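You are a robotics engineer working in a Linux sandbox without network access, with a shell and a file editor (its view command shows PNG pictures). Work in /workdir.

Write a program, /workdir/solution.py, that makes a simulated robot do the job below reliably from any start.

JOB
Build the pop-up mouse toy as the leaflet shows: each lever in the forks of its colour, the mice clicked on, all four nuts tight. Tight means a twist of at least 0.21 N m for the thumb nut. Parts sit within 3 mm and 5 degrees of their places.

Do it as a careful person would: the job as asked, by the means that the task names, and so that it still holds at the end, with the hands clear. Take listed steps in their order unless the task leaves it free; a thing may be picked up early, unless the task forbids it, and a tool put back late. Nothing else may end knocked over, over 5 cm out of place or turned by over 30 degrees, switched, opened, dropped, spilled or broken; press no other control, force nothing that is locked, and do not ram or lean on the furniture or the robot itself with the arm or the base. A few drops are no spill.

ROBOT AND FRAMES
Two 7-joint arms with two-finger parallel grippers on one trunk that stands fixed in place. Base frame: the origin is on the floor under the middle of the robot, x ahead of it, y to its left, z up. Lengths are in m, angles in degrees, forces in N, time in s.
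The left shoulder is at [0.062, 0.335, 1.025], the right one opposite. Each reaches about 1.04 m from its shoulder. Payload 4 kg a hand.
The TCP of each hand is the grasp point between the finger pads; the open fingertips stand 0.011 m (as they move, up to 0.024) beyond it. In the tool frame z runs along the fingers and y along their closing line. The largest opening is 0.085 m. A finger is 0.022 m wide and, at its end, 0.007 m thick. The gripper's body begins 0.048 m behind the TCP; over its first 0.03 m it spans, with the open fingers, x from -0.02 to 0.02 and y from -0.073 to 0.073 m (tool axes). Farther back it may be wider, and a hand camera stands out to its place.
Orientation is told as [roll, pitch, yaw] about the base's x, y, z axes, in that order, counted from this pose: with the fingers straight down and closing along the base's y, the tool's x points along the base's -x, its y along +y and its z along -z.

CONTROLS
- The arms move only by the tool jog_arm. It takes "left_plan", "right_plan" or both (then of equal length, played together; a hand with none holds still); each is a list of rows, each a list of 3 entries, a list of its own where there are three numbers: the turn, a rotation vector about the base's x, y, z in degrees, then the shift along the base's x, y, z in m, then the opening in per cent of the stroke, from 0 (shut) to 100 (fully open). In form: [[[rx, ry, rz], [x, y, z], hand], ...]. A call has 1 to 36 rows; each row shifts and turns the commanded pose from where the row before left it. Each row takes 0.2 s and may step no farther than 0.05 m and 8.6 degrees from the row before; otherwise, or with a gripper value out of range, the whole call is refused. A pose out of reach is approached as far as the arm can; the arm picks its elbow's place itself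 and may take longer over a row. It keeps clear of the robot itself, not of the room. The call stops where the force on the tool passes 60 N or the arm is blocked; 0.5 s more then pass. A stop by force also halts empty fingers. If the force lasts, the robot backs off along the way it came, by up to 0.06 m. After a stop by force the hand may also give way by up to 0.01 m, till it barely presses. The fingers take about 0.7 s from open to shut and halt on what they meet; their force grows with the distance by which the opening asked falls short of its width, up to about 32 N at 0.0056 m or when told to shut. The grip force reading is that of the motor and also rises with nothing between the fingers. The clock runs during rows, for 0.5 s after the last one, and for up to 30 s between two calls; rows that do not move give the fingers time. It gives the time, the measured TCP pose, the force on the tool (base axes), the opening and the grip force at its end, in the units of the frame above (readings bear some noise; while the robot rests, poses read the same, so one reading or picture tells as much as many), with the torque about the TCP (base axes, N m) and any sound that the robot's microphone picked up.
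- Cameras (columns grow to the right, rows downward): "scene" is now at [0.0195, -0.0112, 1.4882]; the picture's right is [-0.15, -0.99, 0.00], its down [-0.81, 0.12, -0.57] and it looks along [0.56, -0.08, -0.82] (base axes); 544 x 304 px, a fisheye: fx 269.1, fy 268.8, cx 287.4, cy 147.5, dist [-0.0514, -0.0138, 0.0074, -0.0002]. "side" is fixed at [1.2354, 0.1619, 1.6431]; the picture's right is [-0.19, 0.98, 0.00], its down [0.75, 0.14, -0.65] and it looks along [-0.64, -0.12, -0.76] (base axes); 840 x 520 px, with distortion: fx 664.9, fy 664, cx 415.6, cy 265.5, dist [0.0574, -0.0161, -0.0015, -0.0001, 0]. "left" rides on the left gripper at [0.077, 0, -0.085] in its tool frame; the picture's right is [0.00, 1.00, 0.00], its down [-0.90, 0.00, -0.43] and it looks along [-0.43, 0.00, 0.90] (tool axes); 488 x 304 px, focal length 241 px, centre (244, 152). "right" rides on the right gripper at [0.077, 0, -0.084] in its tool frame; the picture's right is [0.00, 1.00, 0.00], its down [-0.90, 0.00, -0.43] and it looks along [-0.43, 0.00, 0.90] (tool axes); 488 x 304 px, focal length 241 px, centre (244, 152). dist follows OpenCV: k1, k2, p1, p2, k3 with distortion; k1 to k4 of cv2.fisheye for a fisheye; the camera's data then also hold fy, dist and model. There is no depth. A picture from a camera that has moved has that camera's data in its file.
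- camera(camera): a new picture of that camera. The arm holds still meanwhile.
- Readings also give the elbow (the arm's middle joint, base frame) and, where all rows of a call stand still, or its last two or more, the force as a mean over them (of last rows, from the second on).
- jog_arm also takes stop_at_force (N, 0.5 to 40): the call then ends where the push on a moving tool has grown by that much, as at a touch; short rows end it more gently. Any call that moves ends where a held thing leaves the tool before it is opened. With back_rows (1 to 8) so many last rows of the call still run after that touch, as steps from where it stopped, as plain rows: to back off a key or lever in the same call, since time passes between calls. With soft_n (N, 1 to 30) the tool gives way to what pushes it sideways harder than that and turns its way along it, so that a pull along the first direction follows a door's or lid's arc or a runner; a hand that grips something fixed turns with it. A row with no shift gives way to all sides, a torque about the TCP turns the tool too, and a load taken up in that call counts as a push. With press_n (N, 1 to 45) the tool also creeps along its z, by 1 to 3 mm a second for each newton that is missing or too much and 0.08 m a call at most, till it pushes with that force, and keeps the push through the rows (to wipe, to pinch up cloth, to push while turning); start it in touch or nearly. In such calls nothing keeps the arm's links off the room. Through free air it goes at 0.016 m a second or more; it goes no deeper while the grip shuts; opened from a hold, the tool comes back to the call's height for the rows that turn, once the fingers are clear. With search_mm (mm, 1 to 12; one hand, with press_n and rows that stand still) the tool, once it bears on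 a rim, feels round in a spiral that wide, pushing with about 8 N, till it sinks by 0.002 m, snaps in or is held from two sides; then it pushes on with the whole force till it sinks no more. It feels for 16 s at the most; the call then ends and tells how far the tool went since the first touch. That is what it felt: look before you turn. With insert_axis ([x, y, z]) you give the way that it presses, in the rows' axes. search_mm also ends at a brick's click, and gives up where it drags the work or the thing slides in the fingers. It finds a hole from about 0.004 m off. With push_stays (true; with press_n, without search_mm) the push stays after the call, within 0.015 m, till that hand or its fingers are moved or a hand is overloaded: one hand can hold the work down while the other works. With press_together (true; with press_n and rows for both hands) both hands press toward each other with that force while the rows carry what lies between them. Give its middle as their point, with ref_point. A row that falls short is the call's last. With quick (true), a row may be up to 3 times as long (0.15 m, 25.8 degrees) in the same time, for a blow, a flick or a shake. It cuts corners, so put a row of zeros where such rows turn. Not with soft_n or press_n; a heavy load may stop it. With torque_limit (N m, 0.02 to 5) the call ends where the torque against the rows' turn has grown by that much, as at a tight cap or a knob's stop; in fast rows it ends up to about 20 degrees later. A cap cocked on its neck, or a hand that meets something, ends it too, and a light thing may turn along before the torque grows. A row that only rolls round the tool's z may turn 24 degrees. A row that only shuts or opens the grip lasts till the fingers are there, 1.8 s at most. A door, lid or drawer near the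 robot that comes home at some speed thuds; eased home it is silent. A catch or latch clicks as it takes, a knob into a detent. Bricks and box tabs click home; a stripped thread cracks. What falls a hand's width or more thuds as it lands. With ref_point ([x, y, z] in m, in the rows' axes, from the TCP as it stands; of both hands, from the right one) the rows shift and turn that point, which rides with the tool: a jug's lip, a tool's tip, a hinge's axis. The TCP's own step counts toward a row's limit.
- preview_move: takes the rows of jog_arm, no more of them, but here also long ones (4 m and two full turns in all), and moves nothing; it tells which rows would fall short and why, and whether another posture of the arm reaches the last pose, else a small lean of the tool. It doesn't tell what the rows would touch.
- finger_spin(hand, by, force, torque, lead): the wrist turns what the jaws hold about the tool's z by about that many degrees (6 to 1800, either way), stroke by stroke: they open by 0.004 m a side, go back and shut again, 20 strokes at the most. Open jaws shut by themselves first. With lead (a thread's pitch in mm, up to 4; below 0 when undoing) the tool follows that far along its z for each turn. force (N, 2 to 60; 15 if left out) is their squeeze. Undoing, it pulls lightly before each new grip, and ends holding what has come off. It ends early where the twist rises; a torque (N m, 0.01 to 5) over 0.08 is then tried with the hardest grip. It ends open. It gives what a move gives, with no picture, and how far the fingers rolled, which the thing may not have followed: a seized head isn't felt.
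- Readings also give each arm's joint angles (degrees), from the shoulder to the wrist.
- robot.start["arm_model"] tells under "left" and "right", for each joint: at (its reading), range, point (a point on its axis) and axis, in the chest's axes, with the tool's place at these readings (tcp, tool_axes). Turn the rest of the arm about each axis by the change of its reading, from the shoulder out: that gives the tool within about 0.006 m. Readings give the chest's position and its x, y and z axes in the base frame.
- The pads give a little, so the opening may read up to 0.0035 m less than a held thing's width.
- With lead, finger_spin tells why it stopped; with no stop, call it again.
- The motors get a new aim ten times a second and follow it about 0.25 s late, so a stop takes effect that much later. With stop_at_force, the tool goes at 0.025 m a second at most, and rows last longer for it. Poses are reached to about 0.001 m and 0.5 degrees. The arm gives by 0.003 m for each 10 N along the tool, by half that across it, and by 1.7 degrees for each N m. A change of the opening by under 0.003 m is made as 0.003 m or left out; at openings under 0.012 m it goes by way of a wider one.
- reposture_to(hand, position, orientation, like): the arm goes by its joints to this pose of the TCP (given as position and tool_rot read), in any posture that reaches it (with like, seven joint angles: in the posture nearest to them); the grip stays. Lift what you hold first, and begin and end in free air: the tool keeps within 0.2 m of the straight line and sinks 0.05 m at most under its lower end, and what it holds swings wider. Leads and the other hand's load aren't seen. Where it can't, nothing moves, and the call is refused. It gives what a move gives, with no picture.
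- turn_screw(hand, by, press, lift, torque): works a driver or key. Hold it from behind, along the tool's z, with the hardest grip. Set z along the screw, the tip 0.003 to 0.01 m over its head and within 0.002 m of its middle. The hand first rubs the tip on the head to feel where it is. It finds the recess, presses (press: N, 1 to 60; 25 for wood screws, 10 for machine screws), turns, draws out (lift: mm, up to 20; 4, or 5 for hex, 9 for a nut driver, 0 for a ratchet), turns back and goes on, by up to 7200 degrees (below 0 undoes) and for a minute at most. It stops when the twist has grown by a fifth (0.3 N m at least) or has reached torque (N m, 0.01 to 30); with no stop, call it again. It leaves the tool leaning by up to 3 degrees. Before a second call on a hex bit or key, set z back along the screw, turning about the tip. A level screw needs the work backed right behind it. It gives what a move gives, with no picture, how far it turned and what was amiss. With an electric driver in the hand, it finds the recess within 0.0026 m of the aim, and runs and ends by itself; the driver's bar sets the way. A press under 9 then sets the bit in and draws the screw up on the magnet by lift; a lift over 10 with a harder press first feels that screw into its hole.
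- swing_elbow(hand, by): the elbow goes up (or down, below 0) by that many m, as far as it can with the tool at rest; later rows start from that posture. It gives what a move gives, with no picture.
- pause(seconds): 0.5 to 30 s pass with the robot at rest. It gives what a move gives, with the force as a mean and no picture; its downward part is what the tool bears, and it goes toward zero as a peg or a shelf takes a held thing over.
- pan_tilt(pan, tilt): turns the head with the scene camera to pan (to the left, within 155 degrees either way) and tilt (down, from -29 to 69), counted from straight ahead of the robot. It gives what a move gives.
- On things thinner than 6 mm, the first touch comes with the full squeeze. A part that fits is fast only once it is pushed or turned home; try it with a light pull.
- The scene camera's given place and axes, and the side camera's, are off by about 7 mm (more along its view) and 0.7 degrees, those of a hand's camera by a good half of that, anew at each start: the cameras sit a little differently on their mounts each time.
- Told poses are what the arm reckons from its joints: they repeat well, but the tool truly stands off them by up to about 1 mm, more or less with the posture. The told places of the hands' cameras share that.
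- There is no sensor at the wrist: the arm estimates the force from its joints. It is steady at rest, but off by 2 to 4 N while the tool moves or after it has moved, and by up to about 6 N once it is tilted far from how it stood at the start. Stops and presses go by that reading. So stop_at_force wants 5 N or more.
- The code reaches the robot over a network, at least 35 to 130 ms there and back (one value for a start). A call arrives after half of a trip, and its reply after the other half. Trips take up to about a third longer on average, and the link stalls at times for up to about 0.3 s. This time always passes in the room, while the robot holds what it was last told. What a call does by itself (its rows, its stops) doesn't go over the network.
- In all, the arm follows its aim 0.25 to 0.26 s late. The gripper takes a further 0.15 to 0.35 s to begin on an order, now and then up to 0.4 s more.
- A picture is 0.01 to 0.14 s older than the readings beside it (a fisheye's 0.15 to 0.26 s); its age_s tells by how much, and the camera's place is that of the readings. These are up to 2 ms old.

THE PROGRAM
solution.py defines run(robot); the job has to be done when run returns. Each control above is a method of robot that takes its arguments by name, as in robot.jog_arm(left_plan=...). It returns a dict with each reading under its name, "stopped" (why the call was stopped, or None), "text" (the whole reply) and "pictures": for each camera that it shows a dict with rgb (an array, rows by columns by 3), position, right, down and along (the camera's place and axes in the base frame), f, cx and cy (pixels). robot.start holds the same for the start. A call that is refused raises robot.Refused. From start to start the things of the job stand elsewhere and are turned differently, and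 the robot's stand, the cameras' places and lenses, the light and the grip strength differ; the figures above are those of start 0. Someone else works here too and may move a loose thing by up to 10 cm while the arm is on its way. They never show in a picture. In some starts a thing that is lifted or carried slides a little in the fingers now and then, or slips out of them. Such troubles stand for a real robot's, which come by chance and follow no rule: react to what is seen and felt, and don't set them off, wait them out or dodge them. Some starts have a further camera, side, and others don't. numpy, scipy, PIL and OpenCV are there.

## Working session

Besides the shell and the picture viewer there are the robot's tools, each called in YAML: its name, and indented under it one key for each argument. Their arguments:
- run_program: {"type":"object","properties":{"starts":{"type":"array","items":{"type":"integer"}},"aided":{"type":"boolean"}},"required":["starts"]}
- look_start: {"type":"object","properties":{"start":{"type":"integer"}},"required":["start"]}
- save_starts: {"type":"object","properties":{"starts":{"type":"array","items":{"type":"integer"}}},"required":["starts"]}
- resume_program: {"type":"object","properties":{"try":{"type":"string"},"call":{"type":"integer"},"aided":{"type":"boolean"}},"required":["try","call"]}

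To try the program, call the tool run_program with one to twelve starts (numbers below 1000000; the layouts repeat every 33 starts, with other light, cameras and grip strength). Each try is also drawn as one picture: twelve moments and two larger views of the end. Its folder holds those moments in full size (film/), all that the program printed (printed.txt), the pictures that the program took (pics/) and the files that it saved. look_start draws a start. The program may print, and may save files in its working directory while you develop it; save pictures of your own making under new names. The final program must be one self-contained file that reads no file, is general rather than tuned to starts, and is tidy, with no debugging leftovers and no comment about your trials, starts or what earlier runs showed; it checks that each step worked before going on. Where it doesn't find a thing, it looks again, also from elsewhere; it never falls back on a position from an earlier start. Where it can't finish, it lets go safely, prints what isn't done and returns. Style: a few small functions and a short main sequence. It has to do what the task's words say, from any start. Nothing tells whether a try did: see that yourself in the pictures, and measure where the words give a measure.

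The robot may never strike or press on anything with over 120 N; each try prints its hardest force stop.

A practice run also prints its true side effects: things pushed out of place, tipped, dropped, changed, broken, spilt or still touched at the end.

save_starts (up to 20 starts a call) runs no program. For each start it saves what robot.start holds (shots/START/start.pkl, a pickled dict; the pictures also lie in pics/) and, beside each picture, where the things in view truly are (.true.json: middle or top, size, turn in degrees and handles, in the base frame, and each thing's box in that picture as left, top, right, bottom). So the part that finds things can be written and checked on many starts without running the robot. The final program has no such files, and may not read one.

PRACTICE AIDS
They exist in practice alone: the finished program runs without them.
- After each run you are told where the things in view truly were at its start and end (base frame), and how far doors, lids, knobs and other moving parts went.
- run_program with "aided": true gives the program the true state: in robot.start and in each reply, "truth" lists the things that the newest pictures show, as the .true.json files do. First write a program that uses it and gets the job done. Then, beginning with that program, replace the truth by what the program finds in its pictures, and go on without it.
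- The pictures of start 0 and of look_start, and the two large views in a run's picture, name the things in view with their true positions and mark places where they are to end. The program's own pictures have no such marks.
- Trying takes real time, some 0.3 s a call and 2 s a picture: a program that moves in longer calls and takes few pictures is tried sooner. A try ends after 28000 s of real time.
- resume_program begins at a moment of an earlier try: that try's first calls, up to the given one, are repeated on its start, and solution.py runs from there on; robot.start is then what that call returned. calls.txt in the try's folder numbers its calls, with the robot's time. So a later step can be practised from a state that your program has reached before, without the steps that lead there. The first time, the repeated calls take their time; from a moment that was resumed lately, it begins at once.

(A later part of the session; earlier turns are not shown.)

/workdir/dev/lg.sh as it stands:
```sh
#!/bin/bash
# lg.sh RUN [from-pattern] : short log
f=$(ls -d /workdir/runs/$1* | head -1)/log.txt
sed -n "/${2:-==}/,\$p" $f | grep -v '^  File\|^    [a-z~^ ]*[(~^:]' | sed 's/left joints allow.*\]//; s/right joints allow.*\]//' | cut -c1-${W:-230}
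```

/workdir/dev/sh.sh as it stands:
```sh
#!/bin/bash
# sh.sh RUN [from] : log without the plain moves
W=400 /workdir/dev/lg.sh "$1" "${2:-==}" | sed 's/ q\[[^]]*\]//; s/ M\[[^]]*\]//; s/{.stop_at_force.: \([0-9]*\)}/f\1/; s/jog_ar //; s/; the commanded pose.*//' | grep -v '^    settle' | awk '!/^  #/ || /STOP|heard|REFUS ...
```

```bash
cd /workdir && A=1 W=330 dev/sh.sh 017_start137 'rear left nut' | grep -v '^- ' | sed -n '1,200p' | awk '/== survey/{exit} {print}' | grep -v "^  #[0-9]* t[0-9]* [lr] [0-9]*  p.*g85" | cut -c1-300 | head -90
```

```text
== rear left nut (state at call 394, t810)
plan 4.6s nut right w29 pick [760.5 -87.4 777.6 177.6 -9.2 19.9] lean 10 put [517.6 233.6 782.4 180.0 -10.0 45.0] lean 10 final False
see_part nut [763.7 -86.5 757.6 -0.0 -0.0 34.5] d[-0.1 0.7 -0.1][2.5 0.1 -0.0] err[-0.3 -0.5 0.6] yaw134.5 tilt 0.0/0
plan 4.0s nut right w29 pick [760.5 -87.6 777.4 180.0 -10.0 19.5] lean 10 put [517.6 233.6 782.4 180.0 -10.0 45.0] lean 10 final False
  #397 t828 r 4  p[760.2 -87.7 827.5] r[0.2 9.7 -160.5] F[1.0 0.1 -1.2] g43.2  
  #398 t829 r 2  p[760.7 -87.6 800.7] r[0.1 9.6 -160.5] F[-1.7 -0.6 0.9] g43.2  
  #399 t831 r 8 f7 p[760.6 -87.8 777.5] r[0.0 10.0 -160.5] F[-0.4 1.3 0.4] g43.2  
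  #400 t833 r 3  p[760.6 -87.7 777.9] r[-0.1 10.0 -160.5] F[-0.3 1.2 0.5] g28.9  
  #401 t837 r 17  p[517.7 233.4 812.4] r[0.0 10.1 -135.1] F[0.7 -1.9 -0.1] g28.9  
  #402 t840 r 12 f6 p[517.4 233.3 783.0] r[0.0 10.1 -135.1] F[-1.8 -1.5 2.5] g28.9  
  #403 t842 r 3  p[517.4 233.3 783.0] r[0.0 10.1 -135.1] F[-1.8 -1.6 2.5] g42.9  
  #404 t843 r 4  p[515.6 232.6 817.8] r[0.0 10.1 -135.1] F[0.5 -2.7 0.3] g42.9  
plan 2.1s nut left w29 pick [520.0 236.0 782.2 180.0 0.0 30.0] lean 0 put [682.1 59.3 855.8 -179.9 0.0 -30.3] lean 0 final True
  #405 t851 r 25  p[400.0 -560.5 1000.2] r[0.0 0.0 155.2] F[0.5 0.1 -1.0] g42.9  
see_part nut [520.1 236.1 762.6 -0.1 0.0 104.8] d[0.1 0.1 -0.0][-0.0 -0.1 44.8] err[0.1 0.1 0.6] yaw179.8 tilt 0.1/0
plan 2.2s nut left w29 pick [520.0 236.1 782.2 180.0 -0.1 29.8] lean 0 put [682.1 59.3 855.8 -179.9 0.0 -30.3] lean 0 final True
  #408 t858 l 4  p[519.8 236.6 831.9] r[0.1 0.3 -149.9] F[0.0 -1.2 -0.8] g43.2  
  #409 t859 l 2  p[520.2 236.0 807.5] r[0.0 0.1 -150.5] F[-1.0 -0.1 0.1] g43.2  
  #410 t862 l 8 f7 p[519.8 236.2 781.5] r[-0.1 0.1 -149.9] F[-0.9 0.0 1.2] g43.2  
  #411 t863 l 3  p[519.9 236.2 782.0] r[-0.1 0.1 -149.9] F[-1.0 0.1 1.3] g28.1  
  #412 t867 l 13  p[682.1 59.5 887.1] r[0.0 0.2 149.6] F[-0.5 0.3 -0.3] g28.1  
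see_held [682.1 59.9 867.2 -1.6 -0.4 44.9] d[-0.1 0.4 -0.3][-0.7 -1.2 0.3] score 0.67 err[0.1 -0.1 -0.8] yaw179.9 tilt 1.6/0
see_base [632.4 -43.8 749.7 0.1 0.1 -0.2] d[0.8 0.5 -0.8][0.0 0.2 0.1] err[0.5 0.1 -0.3] yaw-0.2 tilt 0.2/0
  #414 t871 l 3  p[683.4 59.0 872.1] r[-0.1 -1.6 149.6] F[-0.7 -1.3 0.0] g28.1  
  #415 t873 l 15 f6 p[683.6 59.0 865.9] r[-0.1 -1.6 149.6] F[0.0 0.4 0.6] g28.1 STOP row 9 (left hand) touch 
over nut [0.1 -0.2 10.7]
  #416 t874 l 2  p[684.5 59.0 872.6] r[-0.1 -1.6 149.6] F[-0.5 -0.3 -1.1] g28.1  
  #417 t876 l 15 f6 p[684.7 59.2 867.1] r[-0.1 -1.6 149.6] F[-0.7 -0.7 2.4] g28.1 STOP row 7 (left hand) touch 
over nut [1.2 -0.0 11.9]
  #418 t877 l 2  p[684.2 60.5 872.7] r[-0.1 -1.6 149.6] F[-0.5 -0.8 -1.0] g28.1  
  #419 t879 l 15 f6 p[684.3 60.5 867.2] r[-0.1 -1.6 149.6] F[-1.1 -1.1 2.2] g28.1 STOP row 7 (left hand) touch 
over nut [0.8 1.3 12.0]
  #420 t880 l 2  p[683.2 60.1 872.1] r[-0.1 -1.6 149.1] F[0.4 0.0 -0.3] g28.1  
  #421 t883 l 15 f6 p[682.4 60.8 862.8] r[0.0 -1.6 149.2] F[-0.7 -1.3 1.3] g28.1 STOP row 11 (left hand) touch 
over nut [-1.1 1.6 7.6]
  #422 t946 finger l  {'by': 1800, 'lead': np.float64(1.25), 'torque': 0.3} p[683.0 61.0 859.8] r[1.4 0.8 -10.9] F[-1.9 -1.3 -0.4] g42.1  fingers rolled: 880.0 | strokes: 6
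over nut [0.3 0.5 4.6]
  #423 t1007 finger l  {'by': 1800, 'lead': np.float64(1.25), 'torque': 0.3} p[684.6 62.1 858.1] r[0.8 0.3 -11.1] F[-1.1 -1.0 -0.7] g42.1  fingers rolled: 720.0 | strokes: 5
over nut [1.9 1.6 2.9]
  #424 t1070 finger l  {'by': 1800, 'lead': np.float64(1.25), 'torque': 0.3} p[684.5 62.6 856.4] r[-0.8 -0.8 130.4] F[-1.6 0.1 -1.0] g42.1 STOP the twist at the wrist rose to the torque asked for fingers rolled: 559.0 | strokes: 6 | stopped: the twist at the wrist rose to the torque asked for
  #425 t1072 l 3  p[684.5 62.6 856.4] r[-0.8 -0.8 130.4] F[-1.7 -0.1 -1.0] g42.1  
  #426 t1073 l 4  p[684.5 63.0 891.9] r[-0.8 -0.9 130.4] F[-1.3 -0.8 -0.7] g42.1  
see_base [633.9 -40.4 750.8 0.1 0.4 -0.4] d[-0.6 1.6 1.1][-0.0 0.2 -0.2] err[0.2 -0.4 0.8] yaw-0.4 tilt 0.4/0
misfit rear left nut [-0.6 0.3 -0.5 -1.8 -0.7 26.8] across 0.7 up -0.5 turn 2.0 fast True err[0.5 -0.5 0.6] yaw-178.6 tilt 1.7/0
see_mounted rear left nut [-0.6 0.3 -0.0 -0.0 -0.0 27.0] err[0.5 -0.5 1.1] yaw-178.4 tilt 0.4/0
inspect rear left nut True
== rear right nut (state at call 428, t1075)
plan 1.9s nut right w29 pick [547.7 -310.9 783.8 179.7 0.3 -27.8] lean 0 put [683.9 -144.8 855.5 -179.9 0.3 14.6] lean 0 final True
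see_part nut [547.3 -311.4 762.6 -0.0 0.0 61.9] d[-0.3 -0.5 -1.6][0.2 -0.4 44.7] err[-0.7 -0.4 0.6] yaw-89.1 tilt 0.0/0
plan 1.7s nut right w29 pick [547.3 -311.3 782.2 180.0 -0.0 -28.1] lean 0 put [683.9 -144.8 855.5 -179.9 0.3 14.6] lean 0 final True
  #432 t1092 r 4  p[547.2 -311.7 833.8] r[0.0 0.0 151.8] F[-0.1 0.6 0.4] g43.2  
  #433 t1093 r 2  p[546.9 -312.0 807.1] r[0.0 -0.1 151.8] F[0.0 -1.0 -0.6] g43.2  
  #434 t1095 r 8 f7 p[547.5 -311.2 782.1] r[0.0 -0.1 151.7] F[-0.2 -0.9 1.1] g43.2  
  #435 t1097 r 3  p[547.5 -311.2 782.3] r[0.0 -0.1 151.7] F[-0.1 -1.0 1.1] g28.9  
  #436 t1100 r 11  p[683.9 -144.9 887.6] r[-0.2 -0.1 -165.3] F[-2.5 -1.7 0.2] g28.9  
see_held [683.8 -144.4 867.6 -1.7 -0.1 104.5] d[-0.0 0.5 -0.4][0.3 -1.8 -0.2] score 0.66 err[-0.2 -0.4 -0.4] yaw-89.5 tilt 1.7/0
see_base [633.4 -39.8 751.0 -0.0 0.3 -0.4] d[-0.5 0.6 0.1][-0.1 -0.1 -0.0] err[-0.4 0.2 1.0] yaw-0.4 tilt 0.3/0
  #438 t1103 r 3  p[683.6 -144.8 873.1] r[-0.1 -2.0 -165.0] F[-2.7 -0.9 -0.3] g28.9  
  #439 t1106 r 15 f6 p[684.1 -144.5 866.8] r[-0.1 -2.0 -165.0] F[-1.7 -1.3 1.0] g28.9 STOP row 10 (right hand) touch 
over nut [0.3 -0.0 10.6]
  #440 t1170 finger r  {'by': 1800, 'lead': np.float64(1.25), 'torque': 0.3} p[681.0 -145.4 863.8] r[0.7 2.0 24.8] F[0.2 -0.1 -0.1] g43.9  fingers rolled: 890.0 | strokes: 6
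over nut [-2.8 -0.9 7.6]
  #441 t1230 finger r  {'by': 1800, 'lead': np.float64(1.25), 'torque': 0.3} p[681.2 -146.6 862.2] r[0.5 2.1 24.7] F[-0.6 -0.7 0.2] g43.9  fingers rolled: 720.0 | strokes: 5
over nut [-2.6 -2.1 6.0]
  #442 t1291 finger r  {'by': 1800, 'lead': np.float64(1.25), 'torque': 0.3} p[680.9 -147.4 860.6] r[0.4 2.3 24.3] F[-0.4 -1.2 -0.2] g43.7  fingers rolled: 720.0 | strokes: 5
over nut [-2.9 -2.9 4.4]
  #443 t1313 finger r  {'by': 1800, 'lead': np.float64(1.25), 'torque': 0.3} p[681.0 -147.4 860.6] r[-0.4 -1.7 -162.4] F[-1.9 -1.0 -1.6] g43.7 STOP the twist at the wrist rose to the torque asked for fingers rolled: 1.0 | strokes: 2 | stopped: the twist at the wrist rose to the torque asked for
  #444 t1314 r 3  p[680.9 -147.4 860.6] r[-0.4 -1.7 -162.4] F[-1.9 -1.1 -1.4] g40.3  
  #445 t1316 r 4  p[681.1 -147.4 895.2] r[-0.4 -1.7 -162.4] F[0.6 -2.0 -1.4] g40.3  
  #446 t1317 r 4  p[681.3 -147.4 910.7] r[-0.4 -1.6 -162.4] F[-0.1 -0.6 -1.8] g84.8  
see_base [632.1 -42.0 750.5 0.2 0.1 -1.3] d[1.8 0.7 -0.5][0.2 -0.2 -0.8] err[0.1 -0.2 0.5] yaw-0.3 tilt 0.2/0
misfit rear right nut [0.7 0.3 1.8 19.5 2.3 99.9] across 0.7 up 1.8 turn 19.7 fast True err[0.5 -0.1 2.4] yaw89.7 tilt 19.7/0
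see_mounted rear right nut [-0.2 -0.0 0.0 -0.0 -0.0 99.4] err[-0.3 -0.3 0.6] yaw89.2 tilt 0.2/0
inspect rear right nut True
== front left nut (state at call 447, t1317)
plan 1.3s nut left w29 pick [476.0 -68.0 777.2 180.0 0.0 15.0] lean 0 put [616.4 62.1 855.9 -179.9 0.1 -31.3] lean 0 final True
  #448 t1325 r 16  p[399.6 -559.9 1000.5] r[-0.2 0.0 155.3] F[1.2 -0.8 -2.3] g84.8  
see_part nut [476.4 -67.4 757.6 -0.0 0.0 119.7] d[0.4 0.6 0.0][-0.0 -0.1 -0.3] err[-203.6 79.6 -77.4] yaw110.7 tilt 0.1/0
plan 1.2s nut left w29 pick [476.4 -67.4 777.2 180.0 -0.1 14.7] lean 0 put [616.4 62.1 855.9 -179.9 0.1 -31.3] lean 0 final True
  #451 t1332 l 4  p[477.0 -67.5 826.6] r[0.0 0.0 -165.1] F[-0.4 -2.1 -0.4] g43.2  
  #452 t1334 l 2  p[476.4 -67.4 801.8] r[0.0 0.0 -165.1] F[-1.2 -0.7 0.9] g43.2  
  #453 t1336 l 8 f7 p[476.0 -67.3 776.9] r[-0.1 0.0 -165.1] F[0.2 -1.5 -0.3] g43.2  
  #454 t1337 l 3  p[475.9 -67.2 777.0] r[-0.1 0.0 -165.1] F[0.1 -1.4 -0.1] g28.9  
  #455 t1340 l 11  p[616.5 62.5 887.5] r[0.0 0.1 149.1] F[-0.6 -0.9 -0.8] g28.9  
see_held [616.7 62.5 867.6 -0.7 0.3 73.9] d[0.1 0.1 -0.3][-0.4 -0.5 -0.2] score 0.67 err[-67.3 1.5 32.6] yaw-131.1 tilt 0.7/0
see_base [632.5 -42.2 750.4 0.5 0.1 -1.3] d[0.4 -0.1 -0.1][0.3 0.0 -0.0] err[0.6 -0.5 0.4] yaw-0.3 tilt 0.5/0
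  #457 t1343 l 3  p[616.7 60.7 873.4] r[-0.4 -0.7 148.6] F[-0.3 -0.2 -0.5] g28.9  
  #458 t1346 l 15 f6 p[617.3 60.5 867.2] r[-0.4 -0.7 148.6] F[-0.5 0.0 1.4] g28.9 STOP row 9 (left hand) touch 
over nut [0.3 -0.7 10.6]
  #459 t1368 finger l  {'by': 1800, 'lead': np.float64(1.25), 'torque': 0.3} p[617.7 60.5 864.1] r[0.0 -0.7 148.2] F[-0.9 -0.5 0.2] g0.0 STOP the grip shut on nothing fingers rolled: 180.0 | strokes: 2 | stopped: the grip shut on nothing
```

```bash
cd /workdir && W=200 dev/sh.sh 017_start132 | grep -v '^- \|^see_held\|^see_mounted\|^see_base\|^plan\|^see_part\|^over [sb]\|^inspect.*True\|touch' | cut -c1-190| head -150
```

```text
== survey
survey 81s leaflet 0.58 [861.1 112.3 749.4 -0.3 0.1 2.3]; lever tray 0.79 [660.1 315.0 748.2 -0.1 -0.1 0.1]; spacer tray 0.67 [657.0 -296.8 748.1 -0.3 0.4 0.1]; base 0.00 [700.2 4.3 747.9 -0
== make_room (state at call 44, t70)
== red lever (state at call 66, t141)
over red lever [-0.4 -0.3 -2.7]
misfit red lever [-0.7 -1.0 -1.0 -0.2 0.1 0.0] across 1.2 up -1.0 turn 0.2 fast False err[-0.5 -0.4 -1.7] yaw0.3 tilt 0.1/0
== green lever (state at call 84, t175)
over green lever [0.2 -0.2 2.7]
over green lever [0.4 -0.4 2.6]
over green lever [0.6 -0.4 2.3]
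over green lever [0.4 0.3 2.5]
over green lever [0.3 0.6 2.6]
over green lever [-0.3 -0.3 2.0]
misfit green lever [-1.8 -0.8 0.0 -0.5 -2.6 0.6] across 2.0 up 0.0 turn 2.7 fast False err[-2.6 0.3 -0.6] yaw-0.1 tilt 2.6/0
== blue lever (state at call 111, t215)
misfit blue lever [-0.0 -0.4 -0.6 0.7 0.2 -0.0] across 0.4 up -0.6 turn 0.7 fast False err[-1.0 0.5 -1.3] yaw0.3 tilt 0.6/0
== white lever (state at call 128, t242)
over white lever [-0.0 -0.2 -0.2]
misfit white lever [-0.8 -0.0 -1.8 0.6 1.0 0.1] across 0.8 up -1.8 turn 1.1 fast False err[-0.8 -0.2 -2.8] yaw0.4 tilt 1.0/0
== mouse on the red lever (state at call 145, t275)
over mouse [0.4 0.6 7.1]
over mouse [-0.1 -0.7 7.6]
over mouse [0.3 0.4 7.2]
over mouse [0.2 0.2 7.2]
over mouse [0.3 0.4 7.0]
over mouse [0.3 -0.0 6.0]
over mouse [0.2 -0.0 5.7]
over mouse [0.4 -0.0 5.6]
over mouse [0.4 0.2 5.2]
over mouse [0.4 0.3 4.6]
over mouse [0.2 0.1 4.2]
over mouse [0.2 0.3 4.1]
  #182 t348 r 1  p[669.9 72.1 827.5] r[0.1 9.6 -176.6] F[-0.1 0.9 15.6] g22.0  heard: snap
misfit mouse on the red lever [-0.9 -1.2 -0.4 0.3 0.2 -0.5] across 0.9 up -0.4 turn 0.6 fast True err[-1.3 -0.1 0.0] yaw-0.1 tilt 1.0/0
== mouse on the green lever (state at call 187, t355)
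over mouse [0.4 -0.5 6.3]
over mouse [-0.4 0.6 6.9]
over mouse [0.5 -0.6 6.1]
over mouse [0.2 -0.5 6.0]
over mouse [0.1 -0.4 5.8]
over mouse [0.3 -0.4 5.0]
over mouse [0.3 -0.4 4.5]
over mouse [0.6 -0.5 4.1]
  #208 t393 l 1  p[676.6 27.6 827.2] r[0.1 -0.3 -147.0] F[2.5 -2.2 9.6] g21.7  heard: snap
misfit mouse on the green lever [-0.0 0.0 0.3 0.8 0.2 0.5] across 0.5 up 0.3 turn 0.9 fast True err[-0.3 -0.5 -0.7] yaw-0.2 tilt 0.9/0
== mouse on the blue lever (state at call 213, t399)
!! see_part: Mishap the mouse is not where it was
!! approach: Mishap the mouse is not where it was
!! build: Mishap the mouse is not where it was
== survey
survey 74s leaflet 0.66 [862.0 108.3 750.7 -0.4 -0.0 2.2]; lever tray 0.84 [660.1 315.0 748.5 -0.1 -0.2 0.1]; spacer tray 0.73 [656.8 -296.7 747.7 -0.6 0.8 0.1]; base 0.00 [656.3 2.9 747.5 -
== make_room (state at call 271, t507)
== mouse on the blue lever (state at call 271, t507)
over mouse [-0.4 -0.3 7.4]
over mouse [-0.3 -0.3 7.6]
over mouse [-0.2 -0.2 7.6]
over mouse [-0.3 -0.1 7.6]
over mouse [-0.2 -0.3 7.1]
over mouse [0.0 -0.2 5.9]
over mouse [0.1 -0.2 5.6]
over mouse [-0.5 -0.1 5.3]
over mouse [-0.2 -0.0 4.9]
over mouse [-0.1 -0.1 4.5]
over mouse [0.0 -0.0 4.0]
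over mouse [0.2 -0.0 2.2]
over mouse [0.2 0.1 2.0]
  #296 t571 l 1  p[677.1 -19.8 825.3] r[0.1 9.7 -147.5] F[1.0 -1.0 18.4] g21.7  heard: snap
misfit mouse on the blue lever [-0.3 -0.2 -0.5 -0.9 0.8 5.9] across 0.7 up -0.5 turn 6.0 fast True err[-0.6 -0.1 -1.0] yaw-0.7 tilt 1.2/1
inspect mouse on the blue lever False
misfit mouse on the blue lever [-0.3 -0.2 -0.5 -0.9 0.8 5.9] across 0.7 up -0.5 turn 6.0 fast True err[-0.6 -0.1 -1.0] yaw-0.7 tilt 1.2/1
over mouse [0.3 0.7 -0.2]
misfit mouse on the blue lever [-0.2 -0.9 0.0 0.9 -0.2 1.0] across 0.5 up 0.0 turn 1.3 fast True err[-0.7 0.1 -0.6] yaw0.4 tilt 0.8/1
== mouse on the white lever (state at call 312, t593)
!! approach: Mishap the left arm fell short
!! build: Mishap the left arm fell short
== survey
survey 82s leaflet 0.67 [863.6 54.5 751.3 0.2 0.2 2.6]; lever tray 0.85 [660.1 315.1 748.6 -0.1 -0.2 0.1]; spacer tray 0.71 [656.9 -297.1 747.9 -0.6 0.6 0.2]; base 0.00 [656.5 3.8 749.2 0.0 
== make_room (state at call 357, t667)
== mouse on the white lever (state at call 357, t667)
!! approach: Mishap the left arm fell short
!! build: Mishap the left arm fell short
== survey
survey 56s leaflet 0.67 [863.7 76.9 750.1 0.3 0.3 2.5]; lever tray 0.84 [660.2 314.9 748.3 -0.1 -0.1 0.1]; spacer tray 0.69 [656.6 -297.3 748.9 -0.6 0.7 0.2]; base 0.00 [654.3 2.9 746.0 -0.4
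== make_room (state at call 402, t763)
== mouse on the white lever (state at call 402, t763)
!! approach: Mishap the left arm fell short
!! build: Mishap the left arm fell short
== survey
survey 95s leaflet 0.62 [862.8 66.0 751.0 0.3 -0.3 2.5]; lever tray 0.84 [660.2 315.1 748.4 -0.1 -0.1 0.1]; spacer tray 0.65 [657.0 -296.8 747.8 -0.2 0.5 0.2]; base 0.00 [652.7 2.1 748.0 -0.
== make_room (state at call 447, t864)
== mouse on the white lever (state at call 447, t864)
  #454 t910 l 28  p[607.0 303.1 890.3] r[31.1 -26.2 -92.7] F[1.6 0.2 1.3] g0.0 STOP row 9 (left hand): the held thing left the tool heard: thud
!! set_down: Mishap stopped in row 9 (left hand): the held thing left the tool
!! build: Mishap stopped in row 9 (left hand): the held thing left the tool
== survey
survey 96s leaflet 0.66 [863.7 66.8 750.9 0.4 -0.5 2.5]; lever tray 0.84 [660.3 315.0 748.4 -0.1 -0.2 0.1]; spacer tray 0.72 [656.7 -296.7 747.7 -0.6 0.5 0.1]; base 0.00 [653.0 2.2 747.4 -0.
== make_room (state at call 498, t971)
== mouse on the white lever (state at call 498, t971)
over mouse [0.2 0.2 7.5]
over mouse [-0.0 0.1 7.6]
over mouse [-0.0 0.0 7.6]
over mouse [0.1 -0.1 7.6]
over mouse [-0.2 0.0 7.2]
over mouse [-0.1 -0.2 5.9]
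over mouse [0.3 -0.1 5.6]
over mouse [-0.0 0.2 5.1]
over mouse [-0.0 0.0 4.9]
over mouse [-0.1 0.0 4.6]
over mouse [0.2 0.1 3.9]
over mouse [0.2 0.2 3.6]
  #533 t1067 r 1  p[681.5 -63.7 825.2] r[-0.1 -0.5 143.7] F[0.2 0.6 14.2] g21.7  heard: snap
misfit mouse on the white lever [0.0 0.0 0.4 -0.7 0.1 -0.9] across 0.1 up 0.4 turn 1.0 fast True err[-0.8 0.3 0.8] yaw0.7 tilt 0.9/0
== rear left spacer (state at call 538, t1073)
misfit rear left spacer [-0.1 -0.2 -0.4 -0.1 0.8 -63.5] across 0.3 up -0.4 turn 0.8 fast False err[-0.2 0.2 -0.7] yaw17.8 tilt 0.6/0
== rear right spacer (state at call 556, t1114)
misfit rear right spacer [-0.3 -0.7 -0.5 -0.9 2.0 -5.6] across 0.7 up -0.5 turn 2.2 fast False err[-1.8 -1.7 -0.8] yaw-51.1 tilt 2.6/0
== front left spacer (state at call 574, t1153)
misfit front left spacer [-0.3 -0.8 -0.6 -1.4 -0.1 -25.6] across 0.9 up -0.6 turn 1.4 fast False err[-0.6 -2.2 -0.6] yaw-33.0 tilt 2.2/0
== front right spacer (state at call 591, t1189)
misfit front right spacer [0.1 0.0 -0.8 0.2 0.7 27.4] across 0.1 up -0.8 turn 0.7 fast False err[-1.2 -1.2 -0.9] yaw-71.9 tilt 1.3/0
== cheese board (state at call 608, t1225)
misfit cheese board [0.7 -0.7 -0.2 -0.1 0.4 0.0] across 1.0 up -0.2 turn 0.4 fast False err[1.1 -1.2 0.6] yaw0.5 tilt 0.9/0
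== rear left nut (state at call 637, t1266)
over nut [-0.2 0.2 6.3]
  #649 t1362 finger l  {'by': 1800, 'lead': np.float64(1.25), 'torque': 0.3} p[702.2 108.7 858.2] r[1.1 0.1 18.3] F[0.7 -0.3 0.7] g42.0  fingers rolled: 870.0 | strokes: 6
over nut [-0.4 0.2 2.2]
  #650 t1421 finger l  {'by': 1800, 'lead': np.float64(1.25), 'torque': 0.3} p[700.5 109.1 855.4] r[1.2 -0.1 27.9] F[-0.8 -0.2 -0.6] g42.0  fingers rolled: 710.0 | strokes: 5
over nut [-2.1 0.6 -0.6]
  #651 t1488 finger l  {'by': 1800, 'lead': np.float64(1.25), 'torque': 0.3} p[700.7 110.2 854.1] r[-1.0 -0.5 -148.8] F[0.4 -0.2 -1.0] g42.0 STOP the twist at the wrist rose to the torque as
misfit rear left nut [0.4 0.2 0.6 -0.2 -0.1 118.1] across 0.5 up 0.6 turn 0.2 fast True err[136.3 327.0 73.9] yaw-28.5 tilt 0.5/0
== rear right nut (state at call 655, t1492)
over nut [-0.7 -0.1 6.0]
  #667 t1583 finger r  {'by': 1800, 'lead': np.float64(1.25), 'torque': 0.3} p[712.7 -100.2 858.5] r[0.5 0.2 48.2] F[0.4 0.2 -2.2] g42.0  fingers rolled: 870.0 | strokes: 6
over nut [0.1 -2.1 3.8]
  #668 t1643 finger r  {'by': 1800, 'lead': np.float64(1.25), 'torque': 0.3} p[713.7 -100.8 855.8] r[0.5 0.5 38.0] F[-1.2 0.9 -3.0] g42.0  fingers rolled: 730.0 | strokes: 5
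over nut [1.1 -2.7 1.1]
  #669 t1708 finger r  {'by': 1800, 'lead': np.float64(1.25), 'torque': 0.3} p[713.4 -101.2 855.2] r[-0.2 -0.4 -172.9] F[0.1 -1.9 -2.8] g42.0 STOP the twist at the wrist rose to the torque a
misfit rear right nut [1.2 0.1 0.2 -0.7 0.1 78.7] across 1.2 up 0.2 turn 0.8 fast True err[-1.0 -0.5 0.9] yaw-89.5 tilt 1.1/0
== front left nut (state at call 673, t1712)
over nut [0.4 0.4 6.3]
  #695 t1830 finger l  {'by': 1800, 'lead': np.float64(1.25), 'torque': 0.3} p[633.5 102.8 858.7] r[0.8 1.2 13.1] F[1.2 -0.3 -0.3] g42.0  fingers rolled: 860.0 | strokes: 6
over nut [-1.1 0.7 2.2]
  #696 t1904 finger l  {'by': 1800, 'lead': np.float64(1.25), 'torque': 0.3} p[632.2 103.7 854.9] r[0.9 0.5 32.7] F[0.7 -0.3 -0.4] g42.0  fingers rolled: 880.0 | strokes: 6
over nut [-2.4 1.6 -1.6]
  #697 t1955 finger l  {'by': 1800, 'lead': np.float64(1.25), 'torque': 0.3} p[632.1 104.0 853.7] r[-1.4 -1.5 -158.1] F[0.2 -0.2 -0.5] g42.0 STOP the twist at the wrist rose to the torque as
misfit front left nut [0.9 0.0 1.6 2.7 -2.9 2.3] across 0.9 up 1.6 turn 3.9 fast True err[0.5 0.8 1.3] yaw89.4 tilt 3.8/0
== front right nut (state at call 701, t1960)
over nut [0.2 0.4 4.8]
  #713 t2054 finger r  {'by': 1800, 'lead': np.float64(1.25), 'torque': 0.3} p[643.4 -104.0 859.1] r[-0.2 1.1 26.5] F[0.8 -0.7 -2.3] g42.0  fingers rolled: 890.0 | strokes: 6
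over nut [-0.5 0.5 1.6]
```

```bash
cd /workdir && W=200 dev/sh.sh 017_start134 | grep -v '^- \|^see_held\|^see_mounted\|^see_base\|^plan\|^see_part\|^over [sb]\|^inspect.*True\|touch' | cut -c1-190| head -170
```

```text
== survey
survey 75s leaflet 0.57 [787.8 168.9 752.6 -0.3 -0.0 0.4]; lever tray 0.76 [560.2 413.6 748.2 -0.8 -0.0 0.2]; spacer tray 0.71 [559.7 -193.0 748.2 0.9 -0.0 -0.3]; base 0.00 [570.1 100.3 748.
== make_room (state at call 44, t71)
== red lever (state at call 44, t71)
over red lever [-0.1 0.3 1.5]
misfit red lever [-0.3 -0.4 -0.5 0.1 0.2 0.6] across 0.5 up -0.5 turn 0.6 fast False err[-1.0 0.1 -1.1] yaw0.6 tilt 0.0/0
== green lever (state at call 61, t129)
over green lever [0.6 -0.1 -0.0]
misfit green lever [0.4 0.3 -0.7 0.3 -0.7 -0.2] across 0.5 up -0.7 turn 0.8 fast False err[1.5 -0.6 -1.0] yaw-0.1 tilt 0.8/0
== blue lever (state at call 78, t163)
misfit blue lever [-0.1 -1.0 -0.4 0.2 -0.1 0.3] across 1.0 up -0.4 turn 0.4 fast False err[-0.0 -0.2 -1.3] yaw0.3 tilt 0.2/0
== white lever (state at call 97, t196)
over white lever [-0.4 0.2 -0.4]
misfit white lever [-0.5 0.2 -0.7 0.2 0.2 0.1] across 0.5 up -0.7 turn 0.3 fast False err[-0.9 -0.2 -1.6] yaw0.2 tilt 0.1/0
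== mouse on the red lever (state at call 114, t228)
!! approach: Mishap no steady view of the mouse
!! build: Mishap no steady view of the mouse
== survey
survey 86s leaflet 0.63 [789.3 179.6 750.6 -0.0 0.1 0.1]; lever tray 0.83 [560.4 413.4 748.8 -0.8 -0.2 0.2]; spacer tray 0.68 [560.4 -192.7 749.5 0.2 0.3 -0.2]; base 0.00 [570.9 100.7 749.8 
== make_room (state at call 166, t314)
== mouse on the red lever (state at call 166, t314)
!! approach: Mishap the left arm fell short
!! build: Mishap the left arm fell short
== survey
survey 88s leaflet 0.65 [915.7 187.4 749.4 0.2 -0.3 0.3]; lever tray 0.82 [560.3 413.2 747.9 -0.6 -0.0 0.2]; spacer tray 0.69 [559.5 -192.3 747.7 0.3 0.0 -0.2]; base 0.00 [570.8 100.7 749.8 
== make_room (state at call 221, t442)
== mouse on the red lever (state at call 221, t442)
over mouse [0.3 0.2 4.5]
over mouse [0.7 0.3 4.6]
over mouse [0.2 0.7 4.5]
over mouse [0.0 0.3 4.4]
over mouse [0.1 0.3 4.0]
  #238 t499 l 1  p[596.3 169.4 826.8] r[0.4 -0.8 -152.2] F[0.1 -1.9 8.5] g21.6  heard: snap
misfit mouse on the red lever [-1.2 0.0 -0.0 0.2 0.9 5.4] across 1.3 up -0.0 turn 4.7 fast True err[-0.3 -0.8 -0.8] yaw-0.6 tilt 0.7/1
inspect mouse on the red lever False
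misfit mouse on the red lever [-1.2 0.0 -0.0 0.2 0.9 5.4] across 1.3 up -0.0 turn 4.7 fast True err[-0.3 -0.8 -0.8] yaw-0.6 tilt 0.7/1
over mouse [-0.4 0.1 0.5]
misfit mouse on the red lever [0.1 0.4 0.4 1.2 -0.7 -0.0] across 0.4 up 0.4 turn 1.7 fast True err[-0.5 -0.8 -0.2] yaw-1.1 tilt 1.4/1
== mouse on the green lever (state at call 254, t521)
!! approach: Mishap the left arm fell short
!! build: Mishap the left arm fell short
== survey
survey 100s leaflet 0.58 [789.9 150.5 749.9 -0.1 -0.2 0.5]; lever tray 0.83 [560.3 413.3 748.3 -0.7 -0.1 0.2]; spacer tray 0.68 [561.0 -193.2 749.2 0.8 -0.2 -0.3]; base 0.00 [571.3 99.9 750.
== make_room (state at call 299, t589)
== mouse on the green lever (state at call 299, t589)
!! approach: Mishap the left arm fell short
!! build: Mishap the left arm fell short
== survey
survey 86s leaflet 0.59 [788.0 156.5 752.4 -0.3 -0.1 0.4]; lever tray 0.83 [560.3 413.7 748.2 -0.7 -0.1 0.2]; spacer tray 0.71 [559.9 -193.0 748.1 0.8 -0.1 -0.2]; base 0.00 [570.7 100.5 749.
== make_room (state at call 344, t690)
== mouse on the green lever (state at call 344, t690)
!! set_down: Mishap the left arm fell short
!! build: Mishap the left arm fell short
!! set_down: Mishap the left arm fell short
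  #355 t739 l 3  p[470.6 511.5 878.4] r[0.7 -48.2 -150.7] F[1.2 -2.0 0.9] g27.2  heard: thud
== survey
survey 108s leaflet 0.61 [788.8 158.3 752.2 -0.3 0.2 0.1]; lever tray 0.82 [560.2 413.4 748.9 -0.8 -0.2 0.2]; spacer tray 0.67 [560.4 -192.4 748.4 1.0 0.1 -0.3]; base 0.00 [570.7 100.7 749.7
== make_room (state at call 398, t798)
== mouse on the green lever (state at call 398, t798)
  #405 t841 l 22  p[474.5 509.4 805.7] r[-16.9 -28.3 -131.2] F[1.7 -1.3 1.2] g0.0 STOP row 2 (left hand): the held thing left the tool left hand out of reach, approached as far as the arm ca
!! set_down: Mishap stopped in row 2 (left hand): the held thing left the tool
!! build: Mishap stopped in row 2 (left hand): the held thing left the tool
== survey
survey 101s leaflet 0.67 [916.0 186.5 749.0 0.3 -0.1 0.2]; lever tray 0.82 [560.3 413.5 748.3 -0.5 -0.1 0.2]; spacer tray 0.69 [559.5 -192.4 747.3 0.2 0.1 -0.2]; base 0.00 [570.7 100.3 749.3
== make_room (state at call 449, t910)
== mouse on the green lever (state at call 449, t910)
  #456 t957 l 23  p[441.4 -7.5 891.2] r[-20.6 23.7 -174.4] F[-0.8 0.9 0.8] g0.0 STOP row 16 (left hand): the held thing left the tool heard: thud
!! set_down: Mishap stopped in row 16 (left hand): the held thing left the tool
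!! build: Mishap stopped in row 16 (left hand): the held thing left the tool
== survey
survey 82s leaflet 0.63 [790.0 135.8 750.2 -0.1 -0.1 0.5]; lever tray 0.83 [560.2 413.2 748.7 -0.6 -0.1 0.2]; spacer tray 0.68 [560.8 -193.1 749.0 0.8 -0.1 -0.3]; base 0.00 [571.3 100.1 750.
== make_room (state at call 500, t1023)
== mouse on the green lever (state at call 500, t1023)
!! approach: Mishap no steady view of the mouse
!! build: Mishap no steady view of the mouse
== survey
survey 89s leaflet 0.60 [788.2 136.2 752.9 -0.6 -0.2 0.3]; lever tray 0.83 [560.2 413.6 748.4 -0.6 -0.1 0.2]; spacer tray 0.69 [559.5 -193.0 747.9 0.9 -0.1 -0.2]; base 0.00 [570.7 100.8 749.
== make_room (state at call 564, t1197)
== mouse on the green lever (state at call 564, t1197)
over mouse [0.3 -0.0 7.6]
over mouse [0.3 -0.0 7.7]
over mouse [0.1 -0.2 7.6]
over mouse [0.4 -0.2 7.5]
over mouse [0.0 -0.3 5.9]
over mouse [0.4 -0.0 5.5]
over mouse [0.4 -0.2 5.1]
over mouse [0.4 -0.3 4.2]
over mouse [0.1 -0.0 3.1]
over mouse [0.4 -0.2 1.8]
  #619 t1346 l 1  p[594.0 123.1 824.2] r[0.0 0.6 59.5] F[1.5 -2.0 14.3] g21.6  heard: snap
misfit mouse on the green lever [0.4 0.2 0.5 -0.3 -0.4 -5.6] across 0.1 up 0.5 turn 4.9 fast True err[0.5 1.0 -0.7] yaw0.3 tilt 0.3/0
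inspect mouse on the green lever False
misfit mouse on the green lever [0.4 0.2 0.5 -0.3 -0.4 -5.6] across 0.1 up 0.5 turn 4.9 fast True err[0.5 1.0 -0.7] yaw0.3 tilt 0.3/0
over mouse [-1.2 0.7 -0.4]
misfit mouse on the green lever [0.1 0.3 0.2 -0.2 0.1 -3.5] across 0.3 up 0.2 turn 2.7 fast True err[0.2 1.0 -0.9] yaw0.6 tilt 0.5/0
== mouse on the blue lever (state at call 635, t1368)
over mouse [0.1 0.3 7.4]
over mouse [0.0 -1.0 7.9]
over mouse [0.4 0.6 7.5]
over mouse [0.3 0.5 7.5]
over mouse [0.2 0.7 7.2]
over mouse [0.4 0.3 6.8]
over mouse [0.3 0.4 6.3]
over mouse [0.4 0.4 5.8]
over mouse [0.6 0.4 5.1]
over mouse [0.3 0.4 2.9]
over mouse [0.3 0.2 2.8]
over mouse [0.5 0.5 0.9]
over mouse [0.2 0.3 -0.2]
over mouse [0.5 0.3 -5.0]
over None [-0.3 0.7 11.6]
over None [0.6 -0.5 9.6]
over None [-0.3 0.6 7.3]
over None [-0.2 0.2 5.2]
over None [1.0 -0.5 3.6]
over None [0.0 -0.2 3.5]
over None [0.1 0.4 3.4]
over None [0.1 0.1 3.3]
over None [0.5 0.4 3.2]
over None [0.5 0.4 3.1]
over None [0.6 0.4 3.1]
over None [0.3 0.2 3.0]
  #690 t1464 r 1  p[592.3 77.8 850.5] r[-0.2 -0.6 150.7] F[-0.1 -0.3 16.4] g0.0  heard: snap
over None [0.3 0.1 -0.3]
misfit mouse on the blue lever [-0.1 0.5 0.1 0.1 0.2 -4.2] across 0.9 up 0.1 turn 4.3 fast True err[-0.2 1.1 -0.3] yaw-0.0 tilt 0.5/0
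inspect mouse on the blue lever False
misfit mouse on the blue lever [-0.1 0.5 0.1 0.1 0.2 -4.2] across 0.9 up 0.1 turn 4.3 fast True err[-0.2 1.1 -0.3] yaw-0.0 tilt 0.5/0
over mouse [0.1 0.9 1.4]
misfit mouse on the blue lever [-0.3 0.1 -0.2 -0.6 -0.3 0.6] across 0.7 up -0.2 turn 0.9 fast True err[0.3 1.8 -1.7] yaw-0.3 tilt 0.4/1
== mouse on the white lever (state at call 707, t1488)
over mouse [0.0 0.2 6.0]
over mouse [-0.1 0.1 6.1]
over mouse [0.1 0.3 6.1]
over mouse [0.0 0.2 6.0]
over mouse [0.0 0.2 5.8]
over mouse [0.0 0.2 5.0]
over mouse [0.0 0.2 4.7]
  #748 t1582 r 1  p[589.3 32.4 826.5] r[-0.1 -0.8 -112.3] F[0.2 1.1 10.1] g21.6  heard: snap
misfit mouse on the white lever [0.4 -0.4 0.8 -0.7 0.3 0.8] across 0.4 up 0.8 turn 1.0 fast True err[-0.4 0.7 -0.5] yaw-1.0 tilt 0.6/0
== rear left spacer (state at call 753, t1588)
misfit rear left spacer [-0.2 0.2 -2.4 0.4 -0.6 -94.3] across 0.3 up -2.4 turn 0.7 fast False err[-0.5 0.9 -2.8] yaw-147.3 tilt 0.9/0
== rear right spacer (state at call 771, t1633)
misfit rear right spacer [-0.9 -0.4 -1.5 0.2 1.1 71.4] across 1.0 up -1.5 turn 1.1 fast False err[-0.5 -0.9 -2.4] yaw-26.3 tilt 1.1/0
== front left spacer (state at call 789, t1675)
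misfit front left spacer [0.8 0.4 0.8 -0.6 0.5 -32.3] across 0.9 up 0.8 turn 0.7 fast False err[0.2 1.5 0.0] yaw6.3 tilt 1.0/0
== front right spacer (state at call 812, t1720)
misfit front right spacer [-0.2 0.6 0.2 -0.9 0.5 -34.2] across 0.6 up 0.2 turn 1.0 fast False err[-0.2 1.3 -0.7] yaw-176.6 tilt 1.0/0
== cheese board (state at call 829, t1757)
misfit cheese board [-0.2 -0.9 -0.3 -0.1 0.2 -0.1] across 0.9 up -0.3 turn 0.2 fast False err[-0.2 0.2 -0.9] yaw-0.5 tilt 0.4/0
== rear left nut (state at call 844, t1786)
over nut [0.1 -0.2 7.3]
  #866 t1910 finger l  {'by': 1800, 'lead': np.float64(1.25), 'torque': 0.3} p[627.6 202.9 860.1] r[-0.3 1.6 -13.7] F[1.5 0.7 0.3] g42.0  fingers rolled: 910.0 | strokes: 6
over nut [-0.5 -0.1 4.4]
  #867 t1984 finger l  {'by': 1800, 'lead': np.float64(1.25), 'torque': 0.3} p[628.2 202.4 858.2] r[-0.4 1.5 -14.2] F[1.2 1.5 2.7] g42.0  fingers rolled: 900.0 | strokes: 6
over nut [0.1 -0.6 2.5]
  #868 t2024 finger l  {'by': 1800, 'lead': np.float64(1.25), 'torque': 0.3} p[628.0 202.2 856.9] r[1.6 1.0 44.8] F[1.5 -0.1 1.5] g42.4 STOP the twist at the wrist rose to the torque asked f
misfit rear left nut [-0.8 -0.3 1.1 16.0 7.5 -69.6] across 0.8 up 1.1 turn 17.7 fast True err[-1.0 -0.3 1.9] yaw-42.5 tilt 17.8/0
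== rear right nut (state at call 872, t2028)
!! see_part: Mishap the nut is not where it was
!! approach: Mishap the nut is not where it was
!! build: Mishap the nut is not where it was
== survey
!! survey: Mishap the base or a tray is not to be seen
== survey
survey 48s leaflet 0.68 [918.4 186.1 748.4 0.8 0.1 1.1]; lever tray 0.83 [560.7 410.0 748.3 -0.5 -0.1 0.9]; spacer tray 0.81 [559.6 -192.6 748.6 0.9 0.0 -0.2]; base 0.00 [570.9 101.4 750.3 -
== make_room (state at call 962, t2194)
== rear right nut (state at call 962, t2194)
over nut [-0.4 -0.0 10.2]
  #973 t2306 finger r  {'by': 1800, 'lead': np.float64(1.25), 'torque': 0.3} p[612.4 -5.7 860.7] r[1.7 2.2 60.1] F[-0.5 -2.1 0.1] g42.8  fingers rolled: 880.0 | strokes: 6
over nut [-0.9 -1.7 7.0]
```

```bash
cd /workdir && grep -v '^over\|^    settle' runs/017_start132/log.txt | sed -n '/== mouse on the blue lever (state at call 213/,/== survey/p;/== mouse on the white lever (state at call 312/,/== survey/p;/== mouse on the white lever (state at call 447/,/== survey/p' | cut -c1-420
```

```text
== mouse on the blue lever (state at call 213, t399)
- approach
plan 1.6s mouse right w22 pick [481.5 357.8 775.6 180.0 40.0 -87.8] lean 40 put [561.6 376.9 780.5 180.0 -40.0 60.0] lean 40 final True
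  #214 t408 jog_ar l 19  p[400.5 559.9 1000.0] r[0.2 -0.2 -154.8] F[0.5 -0.9 -0.3] M[-0.06 -0.24 0.05] g85.1 q[-61 21 -37 94 13 69 -4]  
  #215 t414 jog_ar r 28  p[481.3 358.4 826.0] r[-0.3 -40.0 92.7] F[-2.9 -0.2 -2.6] M[0.27 -0.38 -0.24] g85.1 q[44 64 -11 55 -31 36 -113]  
see_part mouse [481.0 381.2 763.6 -105.1 13.8 178.4] d[0.4 0.7 1.4][3.3 4.7 1.0] err[-0.5 0.1 0.1] yaw-133.6 tilt 104.7/103
plan 1.8s mouse right w22 pick [481.8 358.6 776.4 180.0 40.0 -87.9] lean 40 put [561.6 376.9 780.5 180.0 -40.0 60.0] lean 40 final True
- grip
  #217 t419 jog_ar r 4  p[481.7 358.9 825.8] r[-0.3 -40.0 92.3] F[-2.9 0.1 -2.3] M[0.26 -0.28 -0.25] g36.4 q[44 64 -11 55 -31 36 -113]  
  #218 t420 jog_ar r 2  p[481.3 358.5 801.1] r[-0.3 -40.0 92.3] F[-2.9 -0.9 -1.9] M[0.45 -0.27 -0.26] g36.4 q[44 66 -12 56 -32 33 -111]  
  #219 t423 jog_ar r 8 {'stop_at_force': 7} p[481.9 358.5 776.0] r[0.4 -40.0 91.9] F[-1.4 -0.3 -2.1] M[0.28 -0.14 -0.10] g36.4 q[44 68 -12 55 -32 32 -109]  
  #220 t424 jog_ar r 3  p[481.9 358.6 776.4] r[0.4 -40.0 91.9] F[-1.5 -0.3 -1.7] M[0.32 -0.15 -0.11] g21.3 q[44 68 -13 55 -32 32 -109]  
- set_down
  #221 t430 jog_ar r 26  p[561.3 376.8 813.8] r[-0.1 40.0 -120.0] F[-2.0 0.2 -3.4] M[0.55 -0.30 -0.06] g21.3 q[47 68 -17 49 19 25 -2]  
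  #222 t433 jog_ar r 12 {'stop_at_force': 6} p[561.5 377.0 784.7] r[-0.1 40.0 -120.0] F[-2.7 0.2 -2.0] M[0.45 -0.37 -0.02] g21.3 q[47 71 -16 49 19 22 -2]  
- let_go
  #223 t435 jog_ar r 3  p[561.6 377.1 784.8] r[-0.1 40.0 -120.0] F[-2.9 0.1 -1.7] M[0.44 -0.37 -0.03] g36.0 q[47 71 -16 49 19 22 -2]  
  #224 t436 jog_ar r 4  p[557.8 369.6 817.3] r[-0.1 40.0 -120.0] F[-3.2 -0.7 -1.5] M[0.44 -0.46 -0.24] g36.0 q[47 67 -16 52 18 24 -2]  
- approach
plan 0.9s mouse left w22 pick [564.6 387.1 782.2 180.0 -10.0 15.0] lean 10 put [677.0 -16.6 827.4 -179.9 -10.0 -41.8] lean 10 final True
  #225 t443 jog_ar r 28  p[400.3 -560.4 999.6] r[0.0 0.0 154.9] F[-0.3 0.5 -1.8] M[0.05 0.08 0.09] g36.0 q[-38 17 -5 96 2 68 8]  
  #226 t446 jog_ar l 10  p[564.4 386.4 831.9] r[0.0 9.9 -165.0] F[0.9 -1.5 0.1] M[0.06 0.09 0.17] g85.1 q[-24 39 -28 102 33 38 -37]  
!! see_part: Mishap the mouse is not where it was
!! approach: Mishap the mouse is not where it was
!! build: Mishap the mouse is not where it was
- clear_hands
  #228 t448 jog_ar l 3  p[564.2 386.9 832.1] r[0.0 9.9 -164.9] F[0.7 -1.7 0.1] M[0.10 0.08 0.19] g85.1 q[-24 39 -28 102 33 38 -37]  
  #229 t449 jog_ar l 1  p[564.7 387.0 872.7] r[0.0 10.0 -164.9] F[0.1 -2.1 0.1] M[0.28 -0.15 0.25] g85.1 q[-26 35 -31 99 29 43 -34]  
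  #230 t452 repost l   p[399.6 559.7 1000.1] r[-0.1 0.1 -155.1] F[0.7 -0.6 0.6] M[0.04 -0.13 0.10] g85.1 q[-39 17 -7 96 2 68 7]  
  #231 t454 jog_ar r 3  p[400.1 -560.3 999.7] r[0.0 0.0 154.9] F[-0.4 0.7 -1.5] M[0.07 -0.04 0.07] g42.0 q[-38 17 -5 96 2 68 8]  
  #232 t454 jog_ar r 1  p[400.1 -560.3 999.7] r[0.0 0.0 154.9] F[-0.4 0.8 -1.5] M[0.05 -0.03 0.07] g42.0 q[-38 17 -5 96 2 68 8]  
  #233 t457 repost r   p[400.2 -560.1 999.9] r[0.0 -0.1 154.9] F[-0.8 0.8 -1.5] M[-0.11 -0.07 -0.04] g42.0 q[-5 19 40 97 -12 69 22]  
== survey
== mouse on the white lever (state at call 312, t593)
- approach
plan 1.4s mouse left w22 pick [615.5 531.2 777.6 180.0 -30.0 -41.8] lean 30 put [575.7 401.3 778.9 180.0 50.0 60.0] lean 50 final True
  #313 t602 jog_ar l 17  p[618.3 499.2 873.6] r[1.1 28.2 141.0] F[0.2 -1.2 1.1] M[0.13 -0.09 0.31] g85.1 q[-175 -73 -89 86 -98 107 117]  left hand out of reach, approached as far as the arm can: row 15 (row 15: joint 1 at its end (1 is at the shoulder); short by 0.032 m and 3.0 degrees)
!! approach: Mishap the left arm fell short
!! build: Mishap the left arm fell short
- clear_hands
  #314 t603 jog_ar l 3  p[618.4 499.2 873.8] r[1.1 28.2 141.0] F[0.2 -1.1 1.1] M[0.13 -0.08 0.33] g85.1 q[-175 -73 -89 86 -98 107 117]  
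  #315 t604 jog_ar l 1  p[618.4 499.2 873.7] r[1.1 28.2 141.0] F[0.2 -1.2 1.0] M[0.11 -0.09 0.33] g85.1 q[-175 -73 -89 86 -98 107 117]  
  #316 t611 repost l   p[399.5 559.8 999.7] r[0.0 -0.1 -155.0] F[-0.3 0.1 0.3] M[-0.21 -0.08 0.22] g85.1 q[-40 17 -8 96 2 68 7]  
  #317 t612 jog_ar r 3  p[399.6 -560.3 1000.2] r[0.2 -0.2 155.1] F[-1.1 0.7 -1.1] M[0.15 -0.04 0.12] g85.1 q[-72 26 -55 94 22 72 -13]  
  #318 t613 jog_ar r 1  p[399.6 -560.3 1000.3] r[0.2 -0.2 155.1] F[-1.2 0.6 -1.2] M[0.16 -0.06 0.11] g85.1 q[-72 26 -55 94 22 72 -13]  
  #319 t618 repost r   p[399.9 -559.8 999.7] r[0.0 0.0 155.1] F[-1.6 0.1 -1.1] M[-0.05 -0.24 -0.03] g85.1 q[-5 19 40 97 -12 69 22]  
== survey
== mouse on the white lever (state at call 447, t864)
- approach
plan 1.3s mouse left w22 pick [614.0 532.6 774.6 180.0 40.0 137.8] lean 40 put [588.9 -361.6 780.5 180.0 -40.0 -30.0] lean 40 final True
  #448 t898 jog_ar l 20  p[614.3 532.7 824.3] r[-0.1 -40.1 -42.4] F[0.1 -1.6 1.3] M[-0.07 0.03 0.41] g84.7 q[-56 54 -29 88 -27 39 -77]  
see_part mouse [630.6 517.8 763.0 -102.8 14.9 44.5] d[-0.3 0.5 2.2][-0.4 -4.9 0.6] err[-1.2 0.8 0.0] yaw-132.5 tilt 102.4/103
plan 1.6s mouse left w22 pick [613.8 533.1 776.2 180.0 40.0 137.9] lean 40 put [588.9 -361.6 780.5 180.0 -40.0 -30.0] lean 40 final True
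- grip
  #450 t902 jog_ar l 4  p[613.5 533.1 824.8] r[0.0 -40.1 -41.9] F[0.2 -1.5 0.5] M[-0.12 -0.16 0.41] g36.4 q[-56 54 -29 89 -28 38 -77]  
  #451 t903 jog_ar l 2  p[614.2 533.0 801.0] r[0.0 -40.1 -41.9] F[0.0 -1.8 0.6] M[0.05 -0.19 0.40] g36.4 q[-56 56 -29 89 -28 36 -75]  
  #452 t906 jog_ar l 8 {'stop_at_force': 7} p[613.7 533.3 776.3] r[0.0 -40.1 -42.4] F[0.1 -1.6 0.2] M[0.18 -0.19 0.40] g36.4 q[-56 59 -29 88 -28 34 -73]  
  #453 t907 jog_ar l 3  p[613.8 533.5 776.3] r[0.0 -40.1 -42.4] F[0.1 -1.6 0.2] M[0.15 -0.22 0.41] g21.3 q[-56 59 -29 88 -28 34 -73]  
- set_down
  #454 t910 jog_ar l 28  p[607.0 303.1 890.3] r[31.1 -26.2 -92.7] F[1.6 0.2 1.3] M[-0.04 0.15 0.05] g0.0 q[-43 40 -43 112 -24 12 -58] STOP row 9 (left hand): the held thing left the tool heard: thud
!! set_down: Mishap stopped in row 9 (left hand): the held thing left the tool; the commanded pose is now the measured one
!! build: Mishap stopped in row 9 (left hand): the held thing left the tool; the commanded pose is now the measured one
- clear_hands
  #455 t911 jog_ar l 3  p[606.9 303.7 890.1] r[31.1 -26.2 -92.6] F[1.4 0.1 1.4] M[-0.11 0.11 0.14] g5.9 q[-43 40 -43 112 -24 12 -58]  
  #456 t912 jog_ar l 1  p[606.9 303.7 890.1] r[31.1 -26.2 -92.6] F[1.3 0.2 1.2] M[-0.10 0.08 0.15] g5.9 q[-43 40 -43 112 -24 12 -58]  
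  #457 t916 repost l   p[399.3 560.1 999.7] r[0.0 0.0 -154.8] F[1.0 -0.8 0.0] M[0.09 -0.09 0.24] g5.9 q[-40 17 -7 96 2 68 7]  
  #458 t917 jog_ar r 3  p[400.0 -560.7 999.8] r[0.0 -0.2 154.9] F[-0.6 0.1 -1.5] M[0.15 -0.01 0.04] g85.1 q[-47 18 -16 95 5 68 4]  
  #459 t918 jog_ar r 1  p[400.0 -560.7 999.8] r[0.0 -0.2 154.9] F[-0.6 0.3 -1.7] M[0.12 0.00 0.05] g85.1 q[-47 18 -16 95 5 68 4]  
  #460 t921 repost r   p[399.6 -560.3 999.9] r[-0.1 -0.1 154.9] F[-1.0 0.2 -2.2] M[0.12 -0.02 -0.04] g85.1 q[-5 19 40 97 -13 69 22]  
== survey
```

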